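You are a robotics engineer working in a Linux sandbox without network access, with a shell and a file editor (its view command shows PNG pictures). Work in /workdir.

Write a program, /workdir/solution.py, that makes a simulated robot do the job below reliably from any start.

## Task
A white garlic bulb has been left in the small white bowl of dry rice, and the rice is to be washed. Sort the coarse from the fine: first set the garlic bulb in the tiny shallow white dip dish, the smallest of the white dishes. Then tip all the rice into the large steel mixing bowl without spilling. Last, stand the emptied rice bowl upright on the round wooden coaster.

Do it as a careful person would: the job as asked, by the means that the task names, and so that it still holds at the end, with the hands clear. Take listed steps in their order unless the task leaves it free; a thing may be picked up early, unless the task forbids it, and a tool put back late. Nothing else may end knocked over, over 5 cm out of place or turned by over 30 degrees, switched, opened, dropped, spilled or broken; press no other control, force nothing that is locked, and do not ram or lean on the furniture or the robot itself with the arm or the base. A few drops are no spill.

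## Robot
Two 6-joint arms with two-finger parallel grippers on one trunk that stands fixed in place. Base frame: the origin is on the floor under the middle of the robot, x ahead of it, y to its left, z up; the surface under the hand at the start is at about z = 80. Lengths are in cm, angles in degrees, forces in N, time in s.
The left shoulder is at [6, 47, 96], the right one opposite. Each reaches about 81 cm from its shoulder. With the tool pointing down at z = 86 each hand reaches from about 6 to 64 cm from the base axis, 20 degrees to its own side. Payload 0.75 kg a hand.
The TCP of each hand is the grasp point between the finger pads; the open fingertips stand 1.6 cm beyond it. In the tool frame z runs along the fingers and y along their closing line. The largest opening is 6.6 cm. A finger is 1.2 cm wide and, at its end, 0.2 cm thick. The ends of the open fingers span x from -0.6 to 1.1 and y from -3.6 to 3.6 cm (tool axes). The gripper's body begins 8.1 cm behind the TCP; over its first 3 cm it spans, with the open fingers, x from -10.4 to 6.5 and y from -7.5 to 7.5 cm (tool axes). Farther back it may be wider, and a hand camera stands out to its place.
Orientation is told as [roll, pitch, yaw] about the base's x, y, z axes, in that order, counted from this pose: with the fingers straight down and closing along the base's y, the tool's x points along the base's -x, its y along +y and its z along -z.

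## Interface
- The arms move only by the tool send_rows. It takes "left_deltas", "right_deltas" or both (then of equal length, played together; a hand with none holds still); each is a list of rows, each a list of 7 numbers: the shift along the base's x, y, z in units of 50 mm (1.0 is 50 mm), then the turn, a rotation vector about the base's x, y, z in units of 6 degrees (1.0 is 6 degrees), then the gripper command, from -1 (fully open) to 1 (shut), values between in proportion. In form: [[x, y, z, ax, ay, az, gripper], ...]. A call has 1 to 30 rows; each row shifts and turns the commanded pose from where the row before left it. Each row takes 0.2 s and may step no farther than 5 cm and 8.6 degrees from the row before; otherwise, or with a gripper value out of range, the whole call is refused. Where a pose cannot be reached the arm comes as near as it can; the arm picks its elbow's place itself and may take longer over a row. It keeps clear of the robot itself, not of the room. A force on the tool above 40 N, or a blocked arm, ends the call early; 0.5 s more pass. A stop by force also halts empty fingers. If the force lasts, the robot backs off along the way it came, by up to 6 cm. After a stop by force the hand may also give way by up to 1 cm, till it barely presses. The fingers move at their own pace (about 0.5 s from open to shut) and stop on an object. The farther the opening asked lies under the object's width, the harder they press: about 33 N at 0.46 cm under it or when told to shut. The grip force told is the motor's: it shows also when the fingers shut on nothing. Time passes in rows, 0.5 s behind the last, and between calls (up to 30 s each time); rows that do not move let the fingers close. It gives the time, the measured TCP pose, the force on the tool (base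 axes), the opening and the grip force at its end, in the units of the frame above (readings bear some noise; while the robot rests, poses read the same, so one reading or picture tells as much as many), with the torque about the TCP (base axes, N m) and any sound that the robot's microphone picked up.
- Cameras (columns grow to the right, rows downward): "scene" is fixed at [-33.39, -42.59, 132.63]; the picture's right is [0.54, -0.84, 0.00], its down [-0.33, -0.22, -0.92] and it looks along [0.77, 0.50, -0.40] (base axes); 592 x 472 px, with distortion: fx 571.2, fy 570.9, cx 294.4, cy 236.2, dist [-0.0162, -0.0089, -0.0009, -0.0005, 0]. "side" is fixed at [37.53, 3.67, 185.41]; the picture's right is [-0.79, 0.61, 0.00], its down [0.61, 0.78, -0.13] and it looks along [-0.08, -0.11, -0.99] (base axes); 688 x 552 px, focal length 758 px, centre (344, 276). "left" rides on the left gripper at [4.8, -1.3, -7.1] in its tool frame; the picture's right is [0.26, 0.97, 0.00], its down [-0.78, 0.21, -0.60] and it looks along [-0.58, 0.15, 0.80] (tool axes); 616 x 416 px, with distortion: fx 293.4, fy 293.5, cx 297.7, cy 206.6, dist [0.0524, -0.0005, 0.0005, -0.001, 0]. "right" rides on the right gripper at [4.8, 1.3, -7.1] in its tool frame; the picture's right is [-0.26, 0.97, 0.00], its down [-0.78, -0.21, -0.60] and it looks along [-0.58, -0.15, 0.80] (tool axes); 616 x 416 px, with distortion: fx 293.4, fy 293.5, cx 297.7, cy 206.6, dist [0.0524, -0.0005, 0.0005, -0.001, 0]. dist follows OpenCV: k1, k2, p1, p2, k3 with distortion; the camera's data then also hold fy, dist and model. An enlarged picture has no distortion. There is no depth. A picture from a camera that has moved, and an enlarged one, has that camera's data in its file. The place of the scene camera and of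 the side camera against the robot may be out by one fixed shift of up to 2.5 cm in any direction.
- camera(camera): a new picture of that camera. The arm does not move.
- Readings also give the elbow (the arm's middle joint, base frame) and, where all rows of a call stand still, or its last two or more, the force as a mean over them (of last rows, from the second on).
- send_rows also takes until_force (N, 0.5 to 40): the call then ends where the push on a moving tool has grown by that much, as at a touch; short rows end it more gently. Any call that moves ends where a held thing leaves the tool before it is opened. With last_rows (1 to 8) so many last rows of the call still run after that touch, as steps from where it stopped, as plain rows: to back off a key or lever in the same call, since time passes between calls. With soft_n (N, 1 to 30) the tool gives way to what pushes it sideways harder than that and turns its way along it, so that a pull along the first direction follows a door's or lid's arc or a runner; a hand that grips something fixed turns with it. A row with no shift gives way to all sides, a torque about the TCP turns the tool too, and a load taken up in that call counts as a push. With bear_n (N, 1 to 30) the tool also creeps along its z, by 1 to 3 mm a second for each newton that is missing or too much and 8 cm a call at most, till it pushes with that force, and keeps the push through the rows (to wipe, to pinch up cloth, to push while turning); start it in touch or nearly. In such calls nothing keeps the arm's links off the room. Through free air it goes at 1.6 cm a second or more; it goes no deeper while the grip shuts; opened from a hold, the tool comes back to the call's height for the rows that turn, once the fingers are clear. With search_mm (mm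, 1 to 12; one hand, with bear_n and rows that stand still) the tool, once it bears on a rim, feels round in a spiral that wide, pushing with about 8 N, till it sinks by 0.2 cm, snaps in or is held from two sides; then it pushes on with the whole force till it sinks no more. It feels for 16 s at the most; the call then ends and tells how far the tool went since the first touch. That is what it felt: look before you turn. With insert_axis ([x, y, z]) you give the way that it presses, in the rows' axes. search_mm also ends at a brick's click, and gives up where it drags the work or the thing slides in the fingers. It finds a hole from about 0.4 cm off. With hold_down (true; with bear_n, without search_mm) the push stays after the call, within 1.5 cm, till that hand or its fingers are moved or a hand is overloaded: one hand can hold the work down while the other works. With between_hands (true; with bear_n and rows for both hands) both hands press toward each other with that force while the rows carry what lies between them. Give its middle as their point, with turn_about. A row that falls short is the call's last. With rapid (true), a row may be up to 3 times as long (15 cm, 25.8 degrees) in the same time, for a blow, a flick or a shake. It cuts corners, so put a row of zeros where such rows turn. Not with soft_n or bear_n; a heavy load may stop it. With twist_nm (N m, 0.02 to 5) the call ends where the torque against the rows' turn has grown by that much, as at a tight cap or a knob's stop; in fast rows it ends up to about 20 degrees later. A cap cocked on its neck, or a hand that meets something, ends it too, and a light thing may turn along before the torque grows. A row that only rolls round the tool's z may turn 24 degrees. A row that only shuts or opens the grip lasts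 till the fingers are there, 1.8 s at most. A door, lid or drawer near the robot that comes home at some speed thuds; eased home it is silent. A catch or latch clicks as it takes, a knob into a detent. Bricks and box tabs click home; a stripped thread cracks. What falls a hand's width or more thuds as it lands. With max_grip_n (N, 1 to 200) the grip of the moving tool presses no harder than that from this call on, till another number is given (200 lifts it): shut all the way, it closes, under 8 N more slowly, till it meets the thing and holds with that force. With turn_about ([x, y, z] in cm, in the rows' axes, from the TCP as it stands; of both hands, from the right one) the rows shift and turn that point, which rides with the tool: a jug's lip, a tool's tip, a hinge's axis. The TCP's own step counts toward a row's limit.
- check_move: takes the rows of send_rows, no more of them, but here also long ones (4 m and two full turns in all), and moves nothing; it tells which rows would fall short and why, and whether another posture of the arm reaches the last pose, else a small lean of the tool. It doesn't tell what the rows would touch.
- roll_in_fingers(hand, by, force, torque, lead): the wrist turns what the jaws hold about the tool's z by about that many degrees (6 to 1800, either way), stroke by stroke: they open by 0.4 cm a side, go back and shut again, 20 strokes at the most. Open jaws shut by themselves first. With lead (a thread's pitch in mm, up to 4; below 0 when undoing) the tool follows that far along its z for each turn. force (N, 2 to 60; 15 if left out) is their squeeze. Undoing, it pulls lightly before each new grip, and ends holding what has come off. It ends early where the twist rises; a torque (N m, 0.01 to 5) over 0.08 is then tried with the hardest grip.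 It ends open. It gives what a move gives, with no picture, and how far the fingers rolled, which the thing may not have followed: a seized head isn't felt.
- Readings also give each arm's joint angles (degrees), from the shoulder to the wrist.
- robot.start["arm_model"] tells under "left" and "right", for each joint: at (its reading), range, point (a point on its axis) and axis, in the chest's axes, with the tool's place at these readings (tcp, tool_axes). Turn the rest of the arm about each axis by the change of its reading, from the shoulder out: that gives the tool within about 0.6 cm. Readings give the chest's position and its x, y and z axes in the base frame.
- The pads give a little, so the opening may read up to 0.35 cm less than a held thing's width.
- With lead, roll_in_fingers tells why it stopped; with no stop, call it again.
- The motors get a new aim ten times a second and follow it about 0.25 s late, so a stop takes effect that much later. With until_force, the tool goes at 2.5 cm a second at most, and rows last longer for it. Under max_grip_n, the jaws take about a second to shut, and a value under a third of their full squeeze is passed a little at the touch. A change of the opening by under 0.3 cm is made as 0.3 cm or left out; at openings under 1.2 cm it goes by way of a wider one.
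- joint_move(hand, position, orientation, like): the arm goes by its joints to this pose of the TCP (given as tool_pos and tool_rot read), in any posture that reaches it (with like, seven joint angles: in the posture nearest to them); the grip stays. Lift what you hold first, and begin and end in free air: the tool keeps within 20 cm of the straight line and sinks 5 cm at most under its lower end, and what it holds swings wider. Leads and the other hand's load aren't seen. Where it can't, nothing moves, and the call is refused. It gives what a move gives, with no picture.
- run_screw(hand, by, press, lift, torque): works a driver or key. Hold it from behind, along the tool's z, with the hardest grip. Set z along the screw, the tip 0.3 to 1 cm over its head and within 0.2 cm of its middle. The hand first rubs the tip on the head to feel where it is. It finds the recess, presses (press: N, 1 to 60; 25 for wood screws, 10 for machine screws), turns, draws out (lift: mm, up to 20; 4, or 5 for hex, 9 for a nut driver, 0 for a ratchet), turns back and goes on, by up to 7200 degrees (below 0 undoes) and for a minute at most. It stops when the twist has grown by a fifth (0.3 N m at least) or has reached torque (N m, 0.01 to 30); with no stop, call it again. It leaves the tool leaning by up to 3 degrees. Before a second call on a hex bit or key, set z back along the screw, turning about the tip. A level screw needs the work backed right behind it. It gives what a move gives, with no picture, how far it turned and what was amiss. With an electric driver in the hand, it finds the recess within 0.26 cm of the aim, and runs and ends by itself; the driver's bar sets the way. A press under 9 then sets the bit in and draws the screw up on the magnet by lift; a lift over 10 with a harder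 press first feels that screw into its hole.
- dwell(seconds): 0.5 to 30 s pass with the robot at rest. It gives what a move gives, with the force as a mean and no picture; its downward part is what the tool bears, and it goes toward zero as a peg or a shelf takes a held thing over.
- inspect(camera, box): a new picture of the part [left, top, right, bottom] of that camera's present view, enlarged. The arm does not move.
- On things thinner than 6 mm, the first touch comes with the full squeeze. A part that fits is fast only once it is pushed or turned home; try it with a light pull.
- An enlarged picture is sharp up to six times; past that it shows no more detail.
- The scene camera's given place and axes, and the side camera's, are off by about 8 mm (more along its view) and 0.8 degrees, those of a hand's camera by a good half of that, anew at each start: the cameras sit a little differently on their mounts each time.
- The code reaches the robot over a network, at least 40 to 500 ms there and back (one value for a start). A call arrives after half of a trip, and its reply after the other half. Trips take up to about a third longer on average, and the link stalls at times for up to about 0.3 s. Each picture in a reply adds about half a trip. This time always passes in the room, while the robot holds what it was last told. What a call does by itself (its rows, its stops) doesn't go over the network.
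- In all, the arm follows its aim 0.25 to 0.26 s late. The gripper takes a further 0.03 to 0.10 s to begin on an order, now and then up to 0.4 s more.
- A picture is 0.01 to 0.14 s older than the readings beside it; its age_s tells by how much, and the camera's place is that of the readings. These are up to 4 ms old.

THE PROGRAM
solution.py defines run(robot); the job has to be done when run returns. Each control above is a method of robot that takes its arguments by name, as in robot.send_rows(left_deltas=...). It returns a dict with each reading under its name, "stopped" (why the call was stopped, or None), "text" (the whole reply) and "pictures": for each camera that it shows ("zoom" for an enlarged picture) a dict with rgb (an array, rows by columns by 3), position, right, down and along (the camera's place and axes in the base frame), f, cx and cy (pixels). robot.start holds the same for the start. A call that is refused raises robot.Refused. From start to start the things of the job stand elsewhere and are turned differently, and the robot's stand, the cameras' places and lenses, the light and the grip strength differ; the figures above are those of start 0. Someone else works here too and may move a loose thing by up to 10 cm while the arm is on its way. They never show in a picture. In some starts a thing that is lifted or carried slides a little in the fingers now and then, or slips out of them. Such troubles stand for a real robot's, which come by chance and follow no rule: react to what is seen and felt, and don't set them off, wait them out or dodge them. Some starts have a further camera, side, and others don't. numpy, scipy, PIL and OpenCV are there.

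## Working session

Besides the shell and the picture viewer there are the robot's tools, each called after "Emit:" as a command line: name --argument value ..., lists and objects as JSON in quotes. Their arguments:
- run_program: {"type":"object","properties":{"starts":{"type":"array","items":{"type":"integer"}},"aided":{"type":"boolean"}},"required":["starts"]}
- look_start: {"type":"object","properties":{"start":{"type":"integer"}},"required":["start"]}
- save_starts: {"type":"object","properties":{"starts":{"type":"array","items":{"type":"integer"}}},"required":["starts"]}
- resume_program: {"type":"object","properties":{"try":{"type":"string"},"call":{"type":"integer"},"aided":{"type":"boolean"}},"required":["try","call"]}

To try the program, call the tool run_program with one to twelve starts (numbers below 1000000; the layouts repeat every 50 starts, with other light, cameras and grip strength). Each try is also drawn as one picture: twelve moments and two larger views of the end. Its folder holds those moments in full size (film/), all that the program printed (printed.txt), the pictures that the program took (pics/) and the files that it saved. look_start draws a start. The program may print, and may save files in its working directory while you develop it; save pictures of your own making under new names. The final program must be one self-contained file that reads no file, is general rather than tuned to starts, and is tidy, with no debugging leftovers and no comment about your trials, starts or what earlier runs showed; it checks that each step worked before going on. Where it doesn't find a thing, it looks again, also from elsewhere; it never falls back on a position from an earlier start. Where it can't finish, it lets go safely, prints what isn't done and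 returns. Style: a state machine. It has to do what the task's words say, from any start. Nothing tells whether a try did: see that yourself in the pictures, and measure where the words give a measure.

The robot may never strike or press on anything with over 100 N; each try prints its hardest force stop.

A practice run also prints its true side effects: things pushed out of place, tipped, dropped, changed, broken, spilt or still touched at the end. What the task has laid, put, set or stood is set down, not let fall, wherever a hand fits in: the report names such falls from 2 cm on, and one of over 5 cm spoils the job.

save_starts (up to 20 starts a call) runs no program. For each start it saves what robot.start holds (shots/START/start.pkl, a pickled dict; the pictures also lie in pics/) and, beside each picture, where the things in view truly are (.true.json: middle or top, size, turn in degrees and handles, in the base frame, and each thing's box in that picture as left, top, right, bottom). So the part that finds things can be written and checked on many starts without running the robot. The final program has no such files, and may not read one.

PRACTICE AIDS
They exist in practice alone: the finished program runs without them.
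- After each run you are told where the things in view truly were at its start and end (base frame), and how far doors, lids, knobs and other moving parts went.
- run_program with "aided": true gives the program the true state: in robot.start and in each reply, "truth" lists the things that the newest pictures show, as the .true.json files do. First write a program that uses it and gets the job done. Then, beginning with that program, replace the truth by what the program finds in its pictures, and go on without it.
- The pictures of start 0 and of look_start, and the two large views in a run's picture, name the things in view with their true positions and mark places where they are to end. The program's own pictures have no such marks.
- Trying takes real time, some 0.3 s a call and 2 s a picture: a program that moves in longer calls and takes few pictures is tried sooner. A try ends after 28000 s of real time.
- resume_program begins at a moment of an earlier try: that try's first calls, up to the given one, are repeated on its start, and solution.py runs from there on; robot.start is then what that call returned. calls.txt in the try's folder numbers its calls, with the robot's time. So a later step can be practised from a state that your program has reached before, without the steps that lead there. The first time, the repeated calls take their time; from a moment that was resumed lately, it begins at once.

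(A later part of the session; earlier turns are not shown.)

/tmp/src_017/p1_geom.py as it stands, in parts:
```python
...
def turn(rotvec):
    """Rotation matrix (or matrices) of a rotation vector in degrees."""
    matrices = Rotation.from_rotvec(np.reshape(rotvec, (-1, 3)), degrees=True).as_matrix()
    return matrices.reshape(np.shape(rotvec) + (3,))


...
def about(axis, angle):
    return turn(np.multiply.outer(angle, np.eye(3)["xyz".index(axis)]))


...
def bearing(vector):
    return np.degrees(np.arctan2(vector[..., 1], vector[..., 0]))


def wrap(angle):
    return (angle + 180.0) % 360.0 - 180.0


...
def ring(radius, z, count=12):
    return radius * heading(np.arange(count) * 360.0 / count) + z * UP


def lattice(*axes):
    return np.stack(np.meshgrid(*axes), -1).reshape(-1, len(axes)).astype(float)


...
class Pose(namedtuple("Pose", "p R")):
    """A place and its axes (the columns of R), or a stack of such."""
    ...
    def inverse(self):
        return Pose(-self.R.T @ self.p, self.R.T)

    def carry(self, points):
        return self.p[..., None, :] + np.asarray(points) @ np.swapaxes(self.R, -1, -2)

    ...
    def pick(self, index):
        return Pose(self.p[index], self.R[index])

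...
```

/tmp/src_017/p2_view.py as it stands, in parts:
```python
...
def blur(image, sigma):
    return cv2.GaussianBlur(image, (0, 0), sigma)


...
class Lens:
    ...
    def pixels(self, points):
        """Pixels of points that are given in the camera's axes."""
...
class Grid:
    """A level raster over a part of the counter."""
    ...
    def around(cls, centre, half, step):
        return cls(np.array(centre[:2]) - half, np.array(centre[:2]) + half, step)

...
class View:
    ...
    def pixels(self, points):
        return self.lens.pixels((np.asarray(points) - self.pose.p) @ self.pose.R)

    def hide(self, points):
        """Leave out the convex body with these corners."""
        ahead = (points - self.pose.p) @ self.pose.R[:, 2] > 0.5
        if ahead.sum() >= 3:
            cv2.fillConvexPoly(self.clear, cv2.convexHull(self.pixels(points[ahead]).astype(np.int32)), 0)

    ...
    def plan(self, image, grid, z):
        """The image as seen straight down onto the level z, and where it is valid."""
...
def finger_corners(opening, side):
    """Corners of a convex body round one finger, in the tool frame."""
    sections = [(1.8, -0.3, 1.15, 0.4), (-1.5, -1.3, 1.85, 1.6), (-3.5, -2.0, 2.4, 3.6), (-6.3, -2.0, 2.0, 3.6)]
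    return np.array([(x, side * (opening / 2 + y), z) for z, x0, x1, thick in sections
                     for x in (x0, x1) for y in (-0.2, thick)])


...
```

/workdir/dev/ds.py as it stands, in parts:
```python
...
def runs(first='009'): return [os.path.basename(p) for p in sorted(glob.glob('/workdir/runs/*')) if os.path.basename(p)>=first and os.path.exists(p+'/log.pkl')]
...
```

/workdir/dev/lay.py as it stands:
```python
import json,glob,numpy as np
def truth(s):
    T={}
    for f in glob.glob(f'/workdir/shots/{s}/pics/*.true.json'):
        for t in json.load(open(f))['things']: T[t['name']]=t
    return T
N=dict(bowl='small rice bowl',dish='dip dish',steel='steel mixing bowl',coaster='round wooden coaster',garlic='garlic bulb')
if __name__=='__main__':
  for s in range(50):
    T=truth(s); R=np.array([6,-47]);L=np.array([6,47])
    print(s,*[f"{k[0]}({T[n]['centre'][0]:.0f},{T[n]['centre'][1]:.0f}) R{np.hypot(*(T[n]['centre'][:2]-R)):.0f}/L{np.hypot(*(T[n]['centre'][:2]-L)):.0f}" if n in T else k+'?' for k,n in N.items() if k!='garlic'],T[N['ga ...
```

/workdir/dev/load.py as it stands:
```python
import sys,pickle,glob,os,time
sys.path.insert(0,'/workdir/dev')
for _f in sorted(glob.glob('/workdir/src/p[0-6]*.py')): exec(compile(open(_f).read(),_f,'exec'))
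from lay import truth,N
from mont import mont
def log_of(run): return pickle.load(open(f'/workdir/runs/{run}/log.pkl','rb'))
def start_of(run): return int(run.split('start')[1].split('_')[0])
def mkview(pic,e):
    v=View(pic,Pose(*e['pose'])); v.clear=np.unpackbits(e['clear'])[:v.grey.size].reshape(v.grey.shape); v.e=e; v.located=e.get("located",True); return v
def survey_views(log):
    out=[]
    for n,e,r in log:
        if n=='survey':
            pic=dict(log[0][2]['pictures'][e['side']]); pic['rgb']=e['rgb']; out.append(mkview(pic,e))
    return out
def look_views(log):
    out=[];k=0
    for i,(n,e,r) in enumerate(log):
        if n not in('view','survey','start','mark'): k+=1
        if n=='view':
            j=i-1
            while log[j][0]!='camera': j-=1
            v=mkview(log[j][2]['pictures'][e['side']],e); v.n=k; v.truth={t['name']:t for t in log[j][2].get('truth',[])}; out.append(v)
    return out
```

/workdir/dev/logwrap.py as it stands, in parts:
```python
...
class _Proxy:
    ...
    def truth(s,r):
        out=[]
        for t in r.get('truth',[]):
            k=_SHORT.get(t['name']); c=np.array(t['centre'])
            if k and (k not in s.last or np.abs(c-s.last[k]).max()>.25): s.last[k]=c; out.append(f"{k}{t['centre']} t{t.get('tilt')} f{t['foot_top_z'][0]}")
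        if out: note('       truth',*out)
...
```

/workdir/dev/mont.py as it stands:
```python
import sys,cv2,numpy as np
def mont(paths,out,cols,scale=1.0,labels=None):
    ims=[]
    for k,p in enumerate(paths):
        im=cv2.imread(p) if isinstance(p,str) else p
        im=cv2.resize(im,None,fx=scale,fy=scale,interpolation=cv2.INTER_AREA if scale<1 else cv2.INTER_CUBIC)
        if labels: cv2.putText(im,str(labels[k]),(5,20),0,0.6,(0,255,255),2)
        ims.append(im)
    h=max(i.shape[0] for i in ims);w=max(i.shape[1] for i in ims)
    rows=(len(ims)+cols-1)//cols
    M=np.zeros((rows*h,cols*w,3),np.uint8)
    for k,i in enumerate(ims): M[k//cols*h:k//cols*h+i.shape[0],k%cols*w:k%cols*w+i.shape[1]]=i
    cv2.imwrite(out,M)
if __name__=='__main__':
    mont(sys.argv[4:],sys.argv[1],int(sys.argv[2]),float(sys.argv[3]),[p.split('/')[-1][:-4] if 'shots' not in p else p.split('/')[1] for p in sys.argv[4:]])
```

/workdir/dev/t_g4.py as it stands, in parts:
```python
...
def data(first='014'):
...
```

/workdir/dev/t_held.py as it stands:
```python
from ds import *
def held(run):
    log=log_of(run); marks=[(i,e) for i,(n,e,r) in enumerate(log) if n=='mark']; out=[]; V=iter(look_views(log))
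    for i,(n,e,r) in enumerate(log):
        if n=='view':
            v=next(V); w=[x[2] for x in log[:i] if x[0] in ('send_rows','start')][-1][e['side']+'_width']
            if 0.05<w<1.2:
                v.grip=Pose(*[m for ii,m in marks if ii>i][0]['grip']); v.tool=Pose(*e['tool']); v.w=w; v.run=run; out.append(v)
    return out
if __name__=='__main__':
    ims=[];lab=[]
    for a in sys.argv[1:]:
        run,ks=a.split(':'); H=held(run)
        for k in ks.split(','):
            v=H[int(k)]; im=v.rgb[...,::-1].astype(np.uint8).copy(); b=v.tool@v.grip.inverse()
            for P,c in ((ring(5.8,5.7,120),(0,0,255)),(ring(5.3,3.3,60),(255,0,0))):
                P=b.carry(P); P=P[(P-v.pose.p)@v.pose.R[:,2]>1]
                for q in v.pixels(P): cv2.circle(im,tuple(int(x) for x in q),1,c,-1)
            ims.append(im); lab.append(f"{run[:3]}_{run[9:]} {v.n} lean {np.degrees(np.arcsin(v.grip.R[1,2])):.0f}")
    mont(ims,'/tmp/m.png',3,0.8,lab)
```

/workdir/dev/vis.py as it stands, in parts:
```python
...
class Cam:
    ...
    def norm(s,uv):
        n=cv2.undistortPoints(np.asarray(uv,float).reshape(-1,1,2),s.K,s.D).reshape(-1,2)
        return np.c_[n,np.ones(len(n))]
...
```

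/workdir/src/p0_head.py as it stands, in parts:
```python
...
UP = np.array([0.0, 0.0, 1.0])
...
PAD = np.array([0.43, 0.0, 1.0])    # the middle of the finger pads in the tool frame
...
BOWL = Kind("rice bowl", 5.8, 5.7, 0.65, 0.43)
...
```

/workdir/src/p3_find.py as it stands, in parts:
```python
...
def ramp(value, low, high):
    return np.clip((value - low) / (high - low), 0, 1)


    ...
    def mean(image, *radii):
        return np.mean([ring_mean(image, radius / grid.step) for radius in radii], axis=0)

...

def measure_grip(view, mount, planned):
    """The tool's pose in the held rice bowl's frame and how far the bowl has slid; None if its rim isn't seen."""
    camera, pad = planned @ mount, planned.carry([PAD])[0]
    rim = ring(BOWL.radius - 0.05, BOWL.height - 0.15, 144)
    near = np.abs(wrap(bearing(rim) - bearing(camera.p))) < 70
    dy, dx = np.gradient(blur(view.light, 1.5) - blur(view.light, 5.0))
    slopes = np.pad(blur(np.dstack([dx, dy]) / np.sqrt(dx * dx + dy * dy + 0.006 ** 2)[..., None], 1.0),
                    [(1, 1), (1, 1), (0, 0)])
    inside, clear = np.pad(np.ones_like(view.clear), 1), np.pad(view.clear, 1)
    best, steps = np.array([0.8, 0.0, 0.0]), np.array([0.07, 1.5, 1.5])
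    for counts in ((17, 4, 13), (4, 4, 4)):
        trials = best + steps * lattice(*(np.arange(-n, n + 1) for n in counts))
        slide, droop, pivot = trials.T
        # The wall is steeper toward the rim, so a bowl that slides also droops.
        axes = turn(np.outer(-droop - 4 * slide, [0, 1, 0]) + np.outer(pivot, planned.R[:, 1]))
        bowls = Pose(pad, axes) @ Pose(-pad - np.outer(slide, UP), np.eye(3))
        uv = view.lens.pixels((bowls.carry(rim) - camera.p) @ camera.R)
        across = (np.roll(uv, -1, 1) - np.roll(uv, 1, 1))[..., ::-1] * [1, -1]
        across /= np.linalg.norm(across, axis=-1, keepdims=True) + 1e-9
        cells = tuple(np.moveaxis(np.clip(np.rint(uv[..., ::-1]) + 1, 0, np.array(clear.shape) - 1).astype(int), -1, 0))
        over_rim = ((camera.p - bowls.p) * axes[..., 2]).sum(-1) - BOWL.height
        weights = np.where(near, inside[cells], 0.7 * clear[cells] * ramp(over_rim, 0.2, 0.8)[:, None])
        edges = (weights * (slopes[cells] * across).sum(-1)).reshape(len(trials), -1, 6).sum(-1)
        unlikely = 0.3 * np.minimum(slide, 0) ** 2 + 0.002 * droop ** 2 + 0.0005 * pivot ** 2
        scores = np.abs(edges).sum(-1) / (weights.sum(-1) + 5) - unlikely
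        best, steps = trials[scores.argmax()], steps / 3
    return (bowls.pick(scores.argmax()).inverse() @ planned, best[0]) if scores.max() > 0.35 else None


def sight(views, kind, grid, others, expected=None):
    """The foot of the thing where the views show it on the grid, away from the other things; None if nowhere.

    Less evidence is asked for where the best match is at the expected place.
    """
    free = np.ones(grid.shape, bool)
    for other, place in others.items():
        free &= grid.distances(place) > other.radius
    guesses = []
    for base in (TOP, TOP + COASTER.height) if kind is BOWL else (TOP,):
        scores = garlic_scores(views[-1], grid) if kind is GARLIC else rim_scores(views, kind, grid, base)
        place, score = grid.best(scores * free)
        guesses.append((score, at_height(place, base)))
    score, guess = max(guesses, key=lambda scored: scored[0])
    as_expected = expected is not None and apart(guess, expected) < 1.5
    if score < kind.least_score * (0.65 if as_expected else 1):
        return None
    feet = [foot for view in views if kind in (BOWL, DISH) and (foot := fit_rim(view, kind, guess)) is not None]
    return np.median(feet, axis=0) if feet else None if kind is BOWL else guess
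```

View /tmp/m.png

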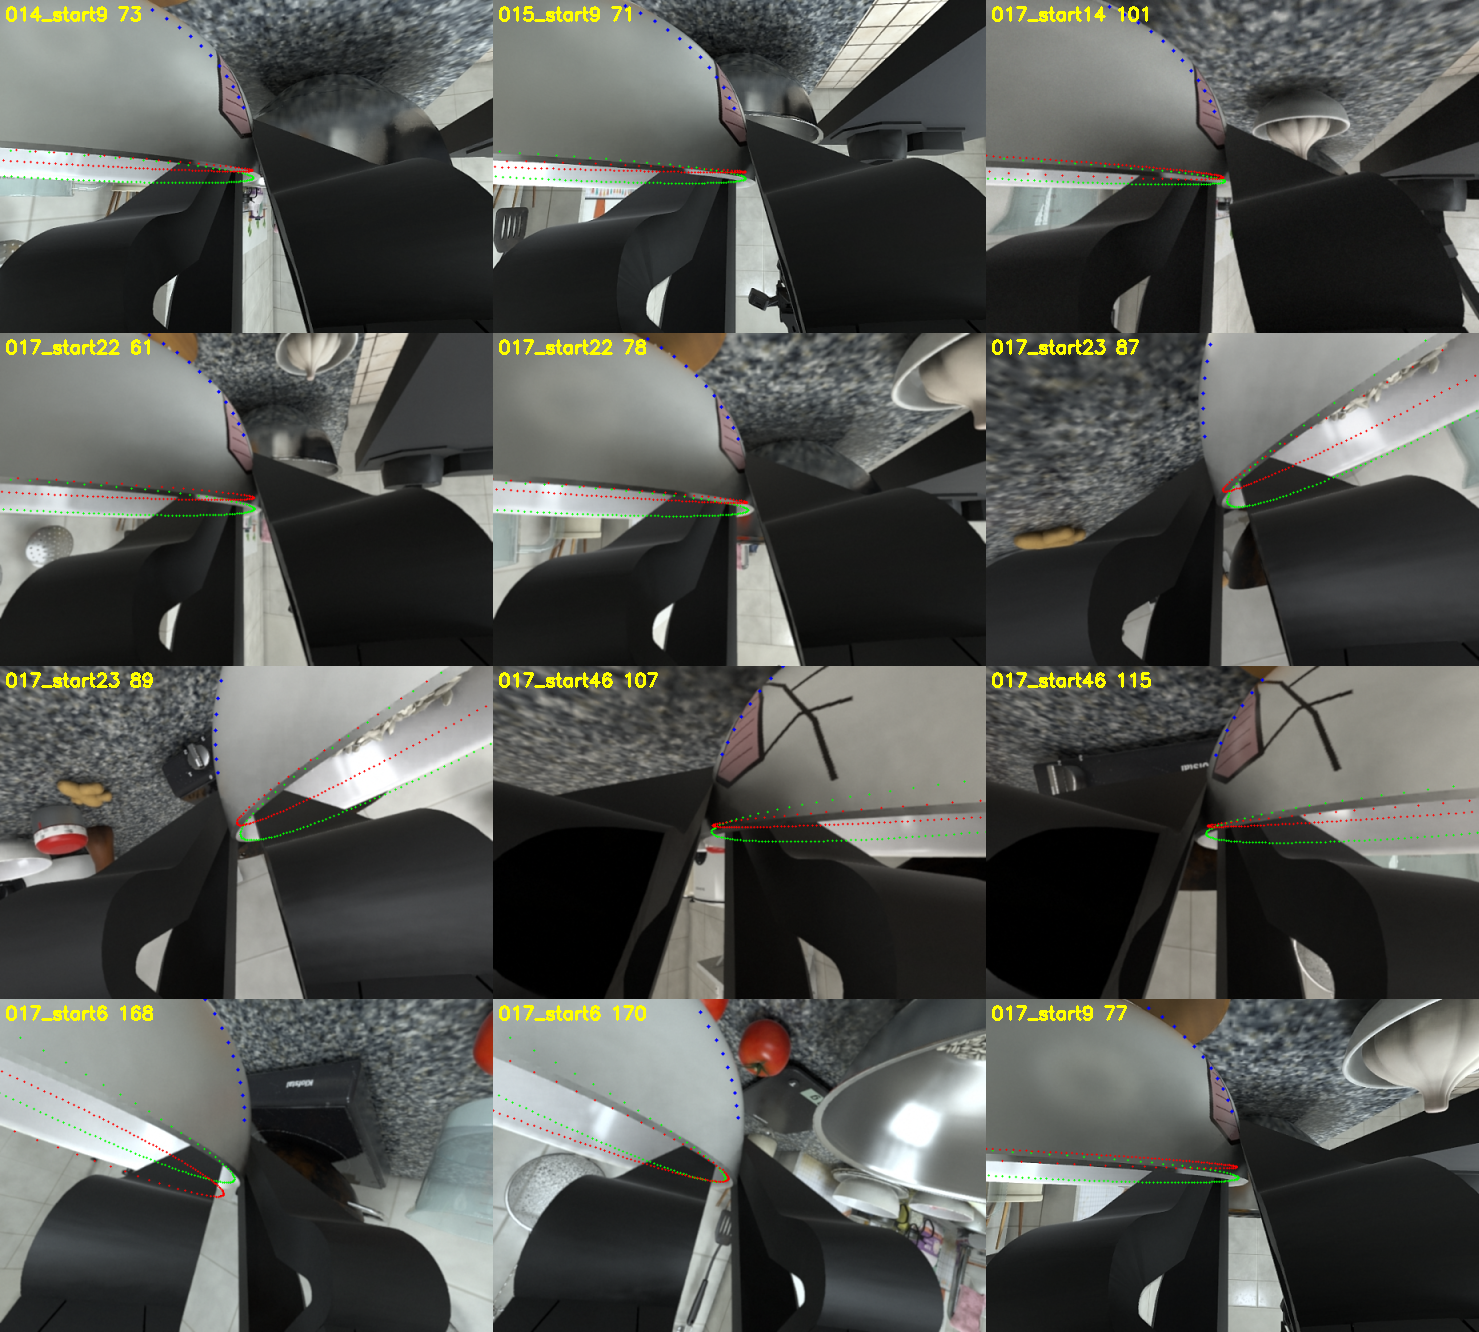

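```bash
cd /workdir/dev; time python3 t_g5.py 'ws=0.5,R=5.92' 'ws=0.5,R=6.0' 'ws=0.5,R=5.92,zc=5.7' 'ws=0.5,R=5.92,zc=5.4' 'ws=0.3,R=5.92' 'ws=0.5,R=5.92,wp=0.001,wd=0.004' 'ws=0.5,R=5.92,ring_z=5.65' 'ws=0.5,R=5.92,signed=1' 'ws=0.5,R=5.92,signed=-1'
```

```text
{'ws': 0.5, 'R': 5.92} 275 rms [0.35 0.41 0.24 2.05] max [ 1.2  1.1  0.9 13.5] minscore 0.44 s2 [0.33 0.47 0.6 ]
{'ws': 0.5, 'R': 6.0} 275 rms [0.36 0.4  0.22 1.78] max [1.2 1.2 0.9 6.3] minscore 0.45 s2 [0.34 0.47 0.6 ]
{'ws': 0.5, 'R': 5.92, 'zc': 5.7} 275 rms [0.35 0.41 0.27 2.33] max [1.2 1.1 1.1 8.5] minscore 0.4 s2 [0.33 0.46 0.58]
{'ws': 0.5, 'R': 5.92, 'zc': 5.4} 275 rms [0.36 0.41 0.23 2.06] max [ 1.2  1.7  1.  14. ] minscore 0.4 s2 [0.29 0.49 0.6 ]
{'ws': 0.3, 'R': 5.92} 275 rms [0.36 0.4  0.22 1.75] max [1.2 1.1 0.9 5.8] minscore 0.46 s2 [0.19 0.44 0.57]
{'ws': 0.5, 'R': 5.92, 'wp': 0.001, 'wd': 0.004} 275 rms [0.35 0.4  0.26 1.92] max [ 1.2  1.1  1.5 11.9] minscore 0.4 s2 [0.35 0.47 0.6 ]
{'ws': 0.5, 'R': 5.92, 'ring_z': 5.65} 275 rms [0.35 0.4  0.26 1.72] max [1.2 1.2 1.1 5.5] minscore 0.39 s2 [0.26 0.48 0.6 ]
{'ws': 0.5, 'R': 5.92, 'signed': 1} 275 rms [0.35 0.42 0.34 2.96] max [ 1.2  1.1  1.1 13.5] minscore 0.34 s2 [-0.08  0.24  0.55]
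{'ws': 0.5, 'R': 5.92, 'signed': -1} 275 rms [0.36 0.39 0.24 1.63] max [1.2 1.1 0.8 5.7] minscore 0.42 s2 [0.12 0.33 0.51]
real	5m41.078s
user	10m30.749s
sys	0m31.446s
```

```bash
cd /workdir; python3 - <<'E'
s=open('src/p3_find.py').read()
a=s.index('def measure_grip'); b=s.index('def sight(')
new='''def ball_outline(middle, radius, eye):
    """Points on the outline of a ball as it is seen from the eye."""
    way, far = eye - middle, np.linalg.norm(eye - middle)
    axes = about("z", bearing(way)) @ about("y", np.degrees(np.arccos(way[2] / far)))
    return Pose(middle, axes).carry(ring(radius * np.sqrt(1 - (radius / far) ** 2), radius ** 2 / far, 72))


def measure_grip(view, mount, planned):
    """The tool's pose in the held rice bowl's frame and how far the bowl has slid; None if its rim isn't seen."""
    camera, pad, middle = planned @ mount, planned.carry([PAD])[0], UP * (BOWL.height - 0.15)
    rim, flank = ring(BOWL.radius - 0.05, middle[2], 144), ball_outline(middle, BOWL.radius + 0.17, camera.p)
    near, below_rim = np.abs(wrap(bearing(rim) - bearing(camera.p))) < 70, flank[:, 2] < middle[2]
    dy, dx = np.gradient(blur(view.light, 1.5) - blur(view.light, 5.0))
    slopes = np.pad(blur(np.dstack([dx, dy]) / np.sqrt(dx * dx + dy * dy + 0.006 ** 2)[..., None], 1.0),
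                    [(1, 1), (1, 1), (0, 0)])
    inside, clear = np.pad(np.ones_like(view.clear), 1), np.pad(view.clear, 1)

    def trace(curves):
        """The pixels on closed curves, and the slope of the light across the curves there."""
        uv = view.lens.pixels((curves - camera.p) @ camera.R)
        across = (np.roll(uv, -1, 1) - np.roll(uv, 1, 1))[..., ::-1] * [1, -1]
        across /= np.linalg.norm(across, axis=-1, keepdims=True) + 1e-9
        cells = np.clip(np.rint(uv[..., ::-1]) + 1, 0, np.array(clear.shape) - 1).astype(int)
        cells = cells[..., 0], cells[..., 1]
        return cells, (slopes[cells] * across).sum(-1)

    best, steps = np.array([0.8, 0.0, 0.0]), np.array([0.07, 1.5, 1.5])
    for counts in ((17, 4, 13), (4, 4, 4)):
        trials = best + steps * lattice(*(np.arange(-n, n + 1) for n in counts))
        slide, droop, pivot = trials.T
        # The wall is steeper toward the rim, so a bowl that slides also droops.
        axes = turn(np.outer(-droop - 4 * slide, [0, 1, 0]) + np.outer(pivot, planned.R[:, 1]))
        bowls = Pose(pad, axes) @ Pose(-pad - np.outer(slide, UP), np.eye(3))
        cells, edge = trace(bowls.carry(rim))
        over_rim = ((camera.p - bowls.p) * axes[..., 2]).sum(-1) - BOWL.height
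        weights = np.where(near, inside[cells], 0.7 * clear[cells] * ramp(over_rim, 0.2, 0.8)[:, None])
        on_rim = np.abs((weights * edge).reshape(len(trials), -1, 6).sum(-1)).sum(-1) / (weights.sum(-1) + 5)
        cells, edge = trace(flank - middle + bowls.carry([middle]))
        weights = clear[cells] * below_rim
        on_flank = SG*(weights * edge).sum(-1) / (weights.sum(-1) + 2)
        unlikely = 0.3 * np.minimum(slide, 0) ** 2 + 0.002 * droop ** 2 + 0.0005 * pivot ** 2
        winner = (on_rim + WS * on_flank - unlikely).argmax()
        best, steps = trials[winner], steps / 3
    return (bowls.pick(winner).inverse() @ planned, best[0]) if on_rim[winner] > 0.35 else None


'''
open('src/p3_find.py','w').write(s[:a]+new+s[b:])
E
cd dev; cat > t_g6.py <<'E'
from t_g4 import *
from multiprocessing import Pool
def one(a):
    v=D[a[0]]; measure_grip.__globals__.update(a[1]); r=measure_grip(v,Pose(*v.e['mount']),v.grip)
    if r is None: return np.full(5,np.nan)
    b=v.tool@r[0].inverse()
    return np.r_[b.inverse().carry([v.t['centre']])[0]-[0,0,2.85],np.degrees(np.arccos(b.R[2,2]))-v.t['tilt'],r[1]]
D=data(os.environ.get('FIRST','014'))
for a in sys.argv[1:]:
    kw=eval(f'dict({a.rstrip("!")})')
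    with Pool(2) as p: R=np.array(p.map(one,[(i,kw) for i in range(len(D))]))
    print(kw,len(R),'none',np.isnan(R[:,0]).sum(),'rms',np.sqrt(np.nanmean(R[:,:4]**2,0)).round(2),'max',np.nanmax(np.abs(R[:,:4]),0).round(1),flush=True)
    if a.endswith('!'):
        for v,r in zip(D,R):
            if not(abs(r[2])<.55 and abs(r[3])<5 and abs(r[1])<1.): print('  ',v.run,v.n,r.round(1))
E
python3 t_g6.py 'SG=1,WS=.4' 'SG=-1,WS=.4' 'SG=1,WS=.6'  'SG=-1,WS=.6'
```

```text
{'SG': 1, 'WS': 0.4} 275 none 0 rms [0.35 0.41 0.27 2.41] max [1.2 1.1 0.9 7.5]
{'SG': -1, 'WS': 0.4} 275 none 0 rms [0.36 0.39 0.3  1.96] max [1.2 1.1 2.1 7.3]
{'SG': 1, 'WS': 0.6} 275 none 1 rms [0.35 0.41 0.28 2.5 ] max [1.2 1.2 1.  9.6]
{'SG': -1, 'WS': 0.6} 275 none 0 rms [0.36 0.39 0.32 2.09] max [1.2 1.  2.1 7.5]
```

```bash
cd /workdir; python3 - <<'E'
s=open('src/p3_find.py').read()
a=s.index('def ball_outline'); b=s.index('def measure_grip')
s=s[:a]+'''def ball_outlines(middles, radius, eye):
    """Points on the outlines of balls as they are seen from the eye."""
    way, far = eye - middles, np.linalg.norm(eye - middles, axis=-1, keepdims=True)
    axes = about("z", bearing(way)) @ about("y", np.degrees(np.arccos((way / far)[..., 2])))
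    sizes = radius * np.where(UP > 0, radius / far, np.sqrt(1 - (radius / far) ** 2))
    return Pose(middles, axes * sizes[..., None, :]).carry(ring(1.0, 1.0, 72))


'''+s[b:]
s=s.replace('''    camera, pad, middle = planned @ mount, planned.carry([PAD])[0], UP * (BOWL.height - 0.15)
    rim, flank = ring(BOWL.radius - 0.05, middle[2], 144), ball_outline(middle, BOWL.radius + 0.17, camera.p)
    near, below_rim = np.abs(wrap(bearing(rim) - bearing(camera.p))) < 70, flank[:, 2] < middle[2]
''','''    camera, pad = planned @ mount, planned.carry([PAD])[0]
    rim = ring(BOWL.radius - 0.05, BOWL.height - 0.15, 144)
    near = np.abs(wrap(bearing(rim) - bearing(camera.p))) < 70
''')
s=s.replace('''        cells, edge = trace(flank - middle + bowls.carry([middle]))
        weights = clear[cells] * below_rim
''','''        middles = bowls.carry([rim.mean(0)])
        flank = ball_outlines(middles[:, 0], BOWL.radius + DR, camera.p)
        cells, edge = trace(flank)
        weights = clear[cells] * (((flank - middles) * axes[:, None, :, 2]).sum(-1) < -0.15)
''')
open('src/p3_find.py','w').write(s)
E
cd dev; python3 t_g6.py 'SG=1,WS=.4,DR=.15' 'SG=-1,WS=.4,DR=.15' 'SG=1,WS=.4,DR=.22'  'SG=-1,WS=.4,DR=.22'
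```

```text
{'SG': 1, 'WS': 0.4, 'DR': 0.15} 275 none 0 rms [0.35 0.42 0.3  2.5 ] max [ 1.2  1.2  1.1 10.4]
{'SG': -1, 'WS': 0.4, 'DR': 0.15} 275 none 1 rms [0.36 0.39 0.27 1.8 ] max [1.2 1.1 2.1 7.9]
{'SG': 1, 'WS': 0.4, 'DR': 0.22} 275 none 0 rms [0.36 0.4  0.27 1.92] max [1.2 1.2 2.3 8.8]
{'SG': -1, 'WS': 0.4, 'DR': 0.22} 275 none 0 rms [0.36 0.41 0.31 2.36] max [ 1.2  1.5  2.1 20. ]
```

```bash
cd /workdir; python3 - <<'E'
s=open('src/p3_find.py').read()
a=s.index('def measure_grip'); b=s.index('def sight(')
new='''def measure_grip(view, mount, planned):
    """The tool's pose in the held rice bowl's frame and how far the bowl has slid; None if its rim isn't seen."""
    camera, pad = planned @ mount, planned.carry([PAD])[0]
    rim = ring(BOWL.radius - 0.05, BOWL.height - 0.15, 144)
    near = np.abs(wrap(bearing(rim) - bearing(camera.p))) < 70
    dy, dx = np.gradient(blur(view.light, 1.5) - blur(view.light, 5.0))
    slopes = np.pad(blur(np.dstack([dx, dy]) / np.sqrt(dx * dx + dy * dy + 0.006 ** 2)[..., None], 1.0),
                    [(1, 1), (1, 1), (0, 0)])
    inside, clear = np.pad(np.ones_like(view.clear), 1), np.pad(view.clear, 1)

    def on_edge(curves, weights, never_hidden):
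        """How well each closed curve follows an edge in the picture, of either sign in each of its 24 arcs."""
        uv = view.lens.pixels((curves - camera.p) @ camera.R)
        across = (np.roll(uv, -1, 1) - np.roll(uv, 1, 1))[..., ::-1] * [1, -1]
        across /= np.linalg.norm(across, axis=-1, keepdims=True) + 1e-9
        row, column = np.clip(np.rint(uv[..., ::-1]) + 1, 0, np.array(clear.shape) - 1).astype(int).transpose(2, 0, 1)
        weights = np.where(never_hidden, inside[row, column], weights * clear[row, column])
        arcs = (weights * (slopes[row, column] * across).sum(-1)).reshape(len(curves), 24, -1).sum(-1)
        return np.abs(arcs).sum(-1) / (weights.sum(-1) + 0.03 * weights.shape[1])

    best, steps = np.array([0.8, 0.0, 0.0]), np.array([0.07, 1.5, 1.5])
    for counts in ((17, 4, 13), (4, 4, 4)):
        trials = best + steps * lattice(*(np.arange(-n, n + 1) for n in counts))
        slide, droop, pivot = trials.T
        # The wall is steeper toward the rim, so a bowl that slides also droops.
        axes = turn(np.outer(-droop - 4 * slide, [0, 1, 0]) + np.outer(pivot, planned.R[:, 1]))
        bowls = Pose(pad, axes) @ Pose(-pad - np.outer(slide, UP), np.eye(3))
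        middles, ups = bowls.carry([rim.mean(0)]), axes[:, None, :, 2]
        flanks = ball_outlines(middles[:, 0], BOWL.radius + DR, camera.p)
        on_rim = on_edge(bowls.carry(rim), 0.7 * ramp(((camera.p - middles) * ups).sum(-1), 0.35, 0.95), near)
        on_flank = on_edge(flanks, ((flanks - middles) * ups).sum(-1) < -0.15, False)
        unlikely = 0.3 * np.minimum(slide, 0) ** 2 + 0.002 * droop ** 2 + 0.0005 * pivot ** 2 + WL*np.abs(slide)
        winner = (on_rim + WS * on_flank - unlikely).argmax()
        best, steps = trials[winner], steps / 3
    return (bowls.pick(winner).inverse() @ planned, best[0]) if on_rim[winner] > 0.35 else None


'''
open('src/p3_find.py','w').write(s[:a]+new+s[b:])
E
cd dev; python3 t_g6.py 'WS=.35,DR=.15,WL=0' 'WS=.35,DR=.15,WL=.03!' 'WS=.5,DR=.18,WL=.03'  'WS=.35,DR=.15,WL=.06'
```

```text
{'WS': 0.35, 'DR': 0.15, 'WL': 0} 275 none 0 rms [0.35 0.41 0.22 1.82] max [1.2 1.1 1.  6.3]
{'WS': 0.35, 'DR': 0.15, 'WL': 0.03} 275 none 0 rms [0.35 0.41 0.22 1.82] max [1.2 1.1 1.  6.3]
   014_start9 73 [ 0.3 -0.2  0.4  5.3  0.4]
   017_start39 93 [ 0.6  0.5  0.6 -3.3  0.1]
   017_start46 65 [0.3 0.4 0.2 5.5 0.2]
   017_start46 107 [ 0.4 -0.   1.   5.3  0.4]
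   017_start46 115 [ 0.4  0.   0.7 -3.9  0.3]
   017_start6 62 [ 0.7 -0.2  0.7  5.3  0.1]
   017_start6 170 [ 1.2 -0.7  0.8  0.1 -0.4]
   018_start23 58 [-0.1  1.1 -0.3  6.3  0. ]
   018_start23 63 [-0.2  1.  -0.6  1.7 -0. ]
   018_start23 108 [-0.3  1.  -0.3 -0.9  0.7]
   018_start23 110 [-0.2  1.1 -0.5  2.1  0.7]
   018_start23 112 [-0.6  1.  -0.4 -2.6  1. ]
   018_start44 76 [ 0.3  0.  -0.6  3.2 -0.2]
{'WS': 0.5, 'DR': 0.18, 'WL': 0.03} 275 none 0 rms [0.36 0.41 0.25 1.84] max [ 1.2  1.6  0.9 11.6]
{'WS': 0.35, 'DR': 0.15, 'WL': 0.06} 275 none 0 rms [0.35 0.41 0.23 1.82] max [1.2 1.5 1.1 6.3]
```

```bash
cd /workdir; sed -i 's/BOWL.radius + DR/BOWL.radius + 0.15/; s/on_rim + WS \* on_flank/on_rim + 0.35 * on_flank/; s/unlikely = 0.3 \* np.minimum(slide, 0) \*\* 2 + 0.002 \* droop \*\* 2 + 0.0005 \* pivot \*\* 2 + WL\*np.abs(slide)/unlikely = 0.03 * np.abs(slide) + 0.3 * np.minimum(slide, 0) ** 2 + 0.002 * droop ** 2 + 0.0005 * pivot ** 2/' src/p3_find.py; grep -n "unlikely\|0.15, camera" src/p3_find.py; cd dev; cat > t_sl3.py <<'E'
from t_held import *
for run in runs('013'):
    try: H=held(run)
    except Exception as e: continue
    out=[]
    for v in H:
        v.clear[:]=1
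        for side in (1,-1): v.hide(v.tool.carry(finger_corners(v.w,side)))
        r=measure_grip(v,Pose(*v.e['mount']),v.grip)
        out.append((v.n,r[1] if r else np.nan,np.degrees(np.arcsin(v.grip.R[1,2])),v.located))
    if out and max(o[1] for o in out)>.5: print(run,f'lean {out[0][2]:.0f}',*[f"{n}:{s:.1f}{'' if l else 'P'}" for n,s,_,l in out])
E
python3 t_sl3.py
```

```text
153:        flanks = ball_outlines(middles[:, 0], BOWL.radius + 0.15, camera.p)
156:        unlikely = 0.03 * np.abs(slide) + 0.3 * np.minimum(slide, 0) ** 2 + 0.002 * droop ** 2 + 0.0005 * pivot ** 2
157:        winner = (on_rim + 0.35 * on_flank - unlikely).argmax()
014_start2 lean -35 56:0.1 69:0.2 71:0.6
015_start4 lean -45 60:0.5 72:0.5 74:0.5 76:0.5
016_start15 lean -25 59:0.1 71:0.7 73:0.6 75:0.6
016_start16 lean -25 61:0.5 73:1.4 75:1.5 77:1.5
016_start22 lean -25 60:-0.0 72:0.8 74:0.7 76:0.8
017_start14 lean -45 58:0.0 60:-0.1 75:1.6 101:0.0 103:0.8 105:0.9 107:0.6 109:0.6
017_start16 lean -25 58:0.7 60:0.7 87:-0.1 89:-0.1 102:0.5 104:0.5 106:0.6
017_start23 lean 45 58:0.4 60:0.5 87:0.3 89:0.3 102:0.4P 104:0.2 106:0.2
017_start26 lean -45 58:0.0 60:0.1 73:0.5 75:0.9 77:1.2
017_start39 lean -45 60:-0.1 62:0.7 65:0.7 91:-0.2 93:0.1 106:0.3 108:0.2 110:0.3
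018_start16 lean -35 58:-0.0 60:-0.1 64:0.5P 74:0.1 76:0.3 78:0.2 80:0.1
018_start23 lean 35 58:0.0 60:0.0 63:-0.0 90:0.1 92:-0.0 96:0.3P 108:0.7 110:0.7 112:1.0
018_start26 lean -35 58:-0.1 60:-0.1 64:0.1P 76:0.9 78:0.9 80:1.1
018_start39 lean -35 60:0.1 62:1.2 65:1.3 92:0.0 94:0.0 98:0.1P 108:0.1 110:0.1 112:-0.1
019_start39 lean -25 60:0.1 62:0.1 66:0.7P 76:0.1 78:0.3 80:0.3
```

```bash
cd /workdir; awk '/STATE take_bowl/{p=1} p' runs/017_start39/notes.txt | grep -E "STATE|measure_grip|truth b|look|plan_" | cut -c1-110 | head -32; cd dev; cat > t_top.py <<'E'
from load import *
ims=[];lab=[]
for a in sys.argv[1:]:
    run,n=a.split(':'); V=look_views(log_of(run)); v=[x for x in V if x.n==int(n)][0]
    c=np.array(v.truth['small rice bowl']['centre']); g=Grid.around(c,14,0.05)
    im=v.plan(v.rgb,g,81.5)[0][::-1,:,::-1].astype(np.uint8).copy(); ims.append(im); lab.append(a+' x right, y up')
mont(ims,'/tmp/m.png',4,.8,lab)
E
python3 t_top.py 018_start39:49 018_start39:81 017_start39:49 017_start39:80
```

```text
STATE take_bowl
     plan_grip 4.23 right lean -45.00 [ 34.67 -16.54  85.03]
  #52 look r True tool [ 32.82 -29.2   98.22] shift [0.82 0.24 0.59] tilt [ 1.46 -4.02  1.54]
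  #54 look r True tool [ 32.82 -22.9   90.28] shift [0.89 0.11 0.45] tilt [ 1.2  -3.76  0.99]
       truth b[39.9, -17.3, 83.0] t3 f79.7
       truth b[39.7, -17.1, 86.0] t3 f82.8
     measure_grip -0.07
  #60 look r True tool [ 34.72 -16.54  88.12] shift [ 0.92 -0.04  0.39] tilt [ 0.84 -3.58  0.8 ]
       truth b[36.7, -17.8, 98.2] t10 f94.2
     measure_grip 0.79
  #62 look r True tool [ 31.51 -18.49 101.45] shift [0.74 0.3  0.64] tilt [ 2.02 -3.53  1.44]
STATE put_back
       truth b[39.7, -15.9, 97.0] t1 f94.0
       truth b[39.9, -17.3, 85.9] t2 f82.8
     measure_grip 0.82
  #65 look r True tool [ 34.47 -17.04  88.95] shift [0.77 0.08 0.39] tilt [ 0.88 -2.97  1.46]
       truth b[40.2, -17.0, 84.6] t2 f81.5
       truth b[40.3, -16.7, 83.9] t2 f80.9
       truth b[40.1, -16.8, 83.5] t2 f80.5
       truth b[40.1, -16.7, 83.1] t2 f80.0
       truth b[40.8, -16.2, 82.8] t0 f80.0
STATE review
  #78 look r True tool [25.01 -5.77 99.83] shift [-0.07  0.65  0.28] tilt [2.91 1.5  4.67]
  #80 look r True tool [ 38.54 -17.85 101.23] shift [0.04 0.69 0.14] tilt [2.55 0.77 4.87]
STATE take_bowl
     plan_grip 4.23 right lean -45.00 [ 35.49 -15.71  85.03]
  #83 look r True tool [ 33.47 -28.54  97.94] shift [0.8  0.23 0.59] tilt [ 1.47 -3.97  1.54]
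  #85 look r True tool [ 33.63 -22.13  90.16] shift [0.91 0.09 0.45] tilt [ 1.18 -3.75  0.96]
       truth b[40.6, -16.5, 83.0] t4 f79.7
       truth b[40.7, -16.1, 86.1] t3 f82.8
     measure_grip 0.05
  #91 look r True tool [ 35.63 -15.54  88.08] shift [ 0.94 -0.    0.4 ] tilt [ 0.88 -3.6   0.77]
```

View /tmp/m.png

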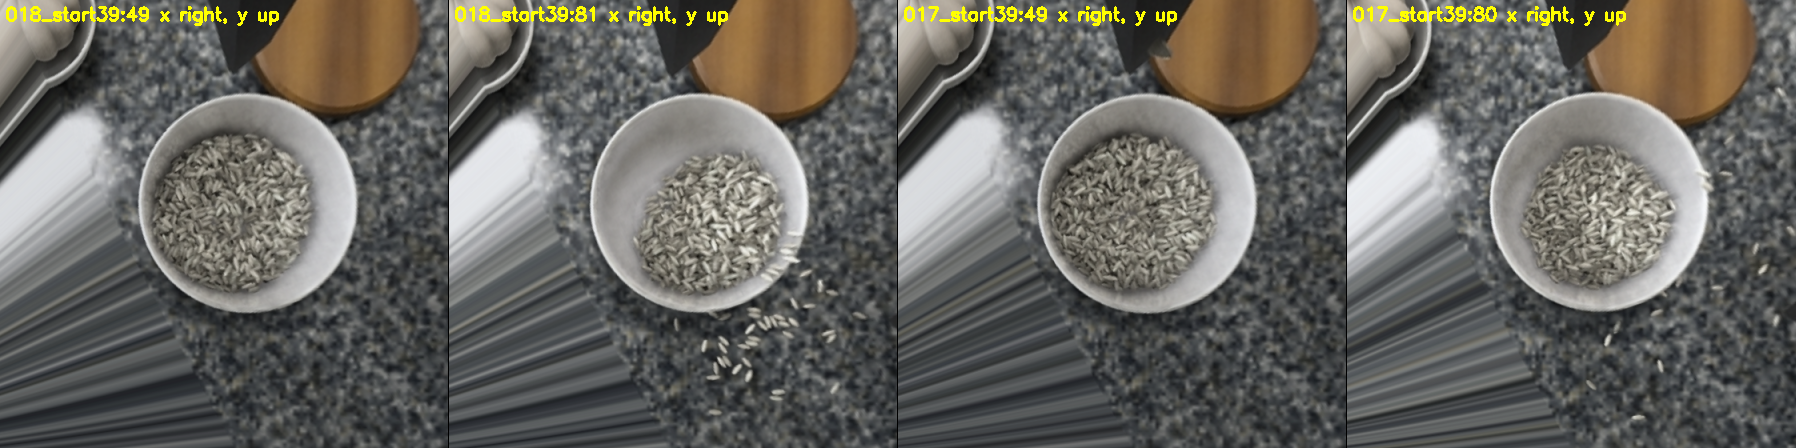

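```bash
cd /workdir; for r in 017_start16 017_start23 018_start14 018_start23 017_start14; do echo $r $(grep -B3 "rice_area rice bowl" runs/$r/notes.txt | grep look | awk '{print $1}') $(grep plan_grip runs/$r/notes.txt | cut -c15-); done; awk '/STATE take_bowl/{p=1} p' runs/018_start14/notes.txt | sed -n 8,26p | cut -c1-200
```

```text
017_start16 #47 #76 #121 1.54 right lean -25.00 [ 36.37 -22.62 85.22] 1.54 right lean -25.00 [ 37.39 -22.18 85.22]
017_start23 #47 #76 #122 6.13 right lean 45.00 [ 38.5 -27.67 85.03] 6.11 right lean 45.00 [ 40.15 -27.4 85.03]
018_start14 #47 #69 #116 3.63 right lean -35.00 [ 34.36 -22.19 85.15] 3.66 right lean -35.00 [ 35.6 -22.14 85.15]
018_start23 #47 #79 #126 5.19 right lean 35.00 [ 38.47 -27.71 85.15] 5.21 right lean 35.00 [ 39.22 -27.6 85.15]
017_start14 #47 #90 #125 3.99 right lean -45.00 [ 34.46 -21.24 85.03] 4.10 right lean -45.00 [ 35.38 -20.67 85.03]
  #53 105.20 r 11 [33.91, -23.28, 87.08] [-11.8, -35.1, 96.3] F [-8.4, -5.8, 3.6] w 3.20 0.10  err [-0. -0. -0.] 0.2 sag [0.5 0.1 0.4]
  #54 107.60 r 9 [34.32, -21.92, 85.04] [-12.0, -35.2, 96.5] F [-7.7, -6.8, 4.8] w 3.20 0.10  err [-0.1 -0.1 -0.1] 0.2 sag [0.6 0.1 0.4]
  #55 108.90 r 3 [34.36, -21.89, 85.04] [-11.9, -35.1, 96.5] F [-8.1, -4.9, 3.9] w 1.29 0.10 
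  #56 110.30 r 3 [34.4, -21.84, 85.07] [-12.0, -35.2, 96.5] F [-8.6, -5.1, 4.5] w 0.41 33.20 
       truth b[39.7, -21.8, 82.9] t1 f79.9
  #57 113.10 r 11 [34.35, -21.84, 88.07] [-11.5, -34.8, 96.2] F [-1.1, 0.1, -13.4] w 0.41 33.20  err [-0.   0.  -0.1] 0.4 sag [0.6 0.1 0.5]
       truth b[39.7, -21.7, 85.9] t1 f83.0
     measure_grip 0.05
  #58 look r True tool [ 34.36 -22.12  88.1 ] shift [ 0.01 -0.28  0.03] tilt [-0.5  -2.23  0.3 ]
  #59 115.70 r 15 [33.06, -22.82, 94.37] [-13.1, -35.1, 97.5] F [2.7, 1.0, 2.3] w 0.00 25.90 stopped in row 6 (right hand): the held thing left the tool; the commanded pose is now the measured one sto
       truth b[41.2, -21.9, 82.8] t0 f80.0
EXC Trouble('the right arm fell short: stopped in row 6 (right hand): the held thing left the tool; the commanded pose is now the measured one')
STATE recover
  #60 117.20 r 3 [33.06, -22.89, 94.33] [-12.8, -35.0, 97.0] F [0.4, 1.8, -0.3] w 3.20 0.00 
  #61 119.50 r 9 [32.5, -24.8, 96.89] [-12.7, -35.2, 96.9] F [2.0, 2.5, -10.0] w 3.20 0.20  err [ 0.  -0.  -0.1] 0.2 sag [-0.   0.   0.1]
  #62 121.10 r 5 [32.45, -24.78, 97.03] [-12.8, -34.9, 96.8] F [2.3, 0.2, -9.3] w 3.20 0.30  err [-0.   0.   0.1] 0.2 sag [-0. -0.  0.]
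  #63 123.30 r 3 [32.45, -24.74, 97.07] [-13.1, -35.0, 97.3] F [1.8, 0.5, 2.0] w 6.60 0.00 
STATE review
  #64 128.50 r 23 [32.22, -7.72, 100.15] [1.4, 2.0, 56.1] F [-12.1, -17.7, -6.6] w 6.60 0.00  err [ 0.1  0.  -0.8] 1.4 sag [-0.1  0.1  0.8]
```

```bash
cd /workdir/dev; python3 t_top.py 017_start16:47 017_start23:47 018_start14:47 018_start23:47 017_start16:76 017_start23:76 018_start14:69 018_start23:79
```

```text
(no output)
```

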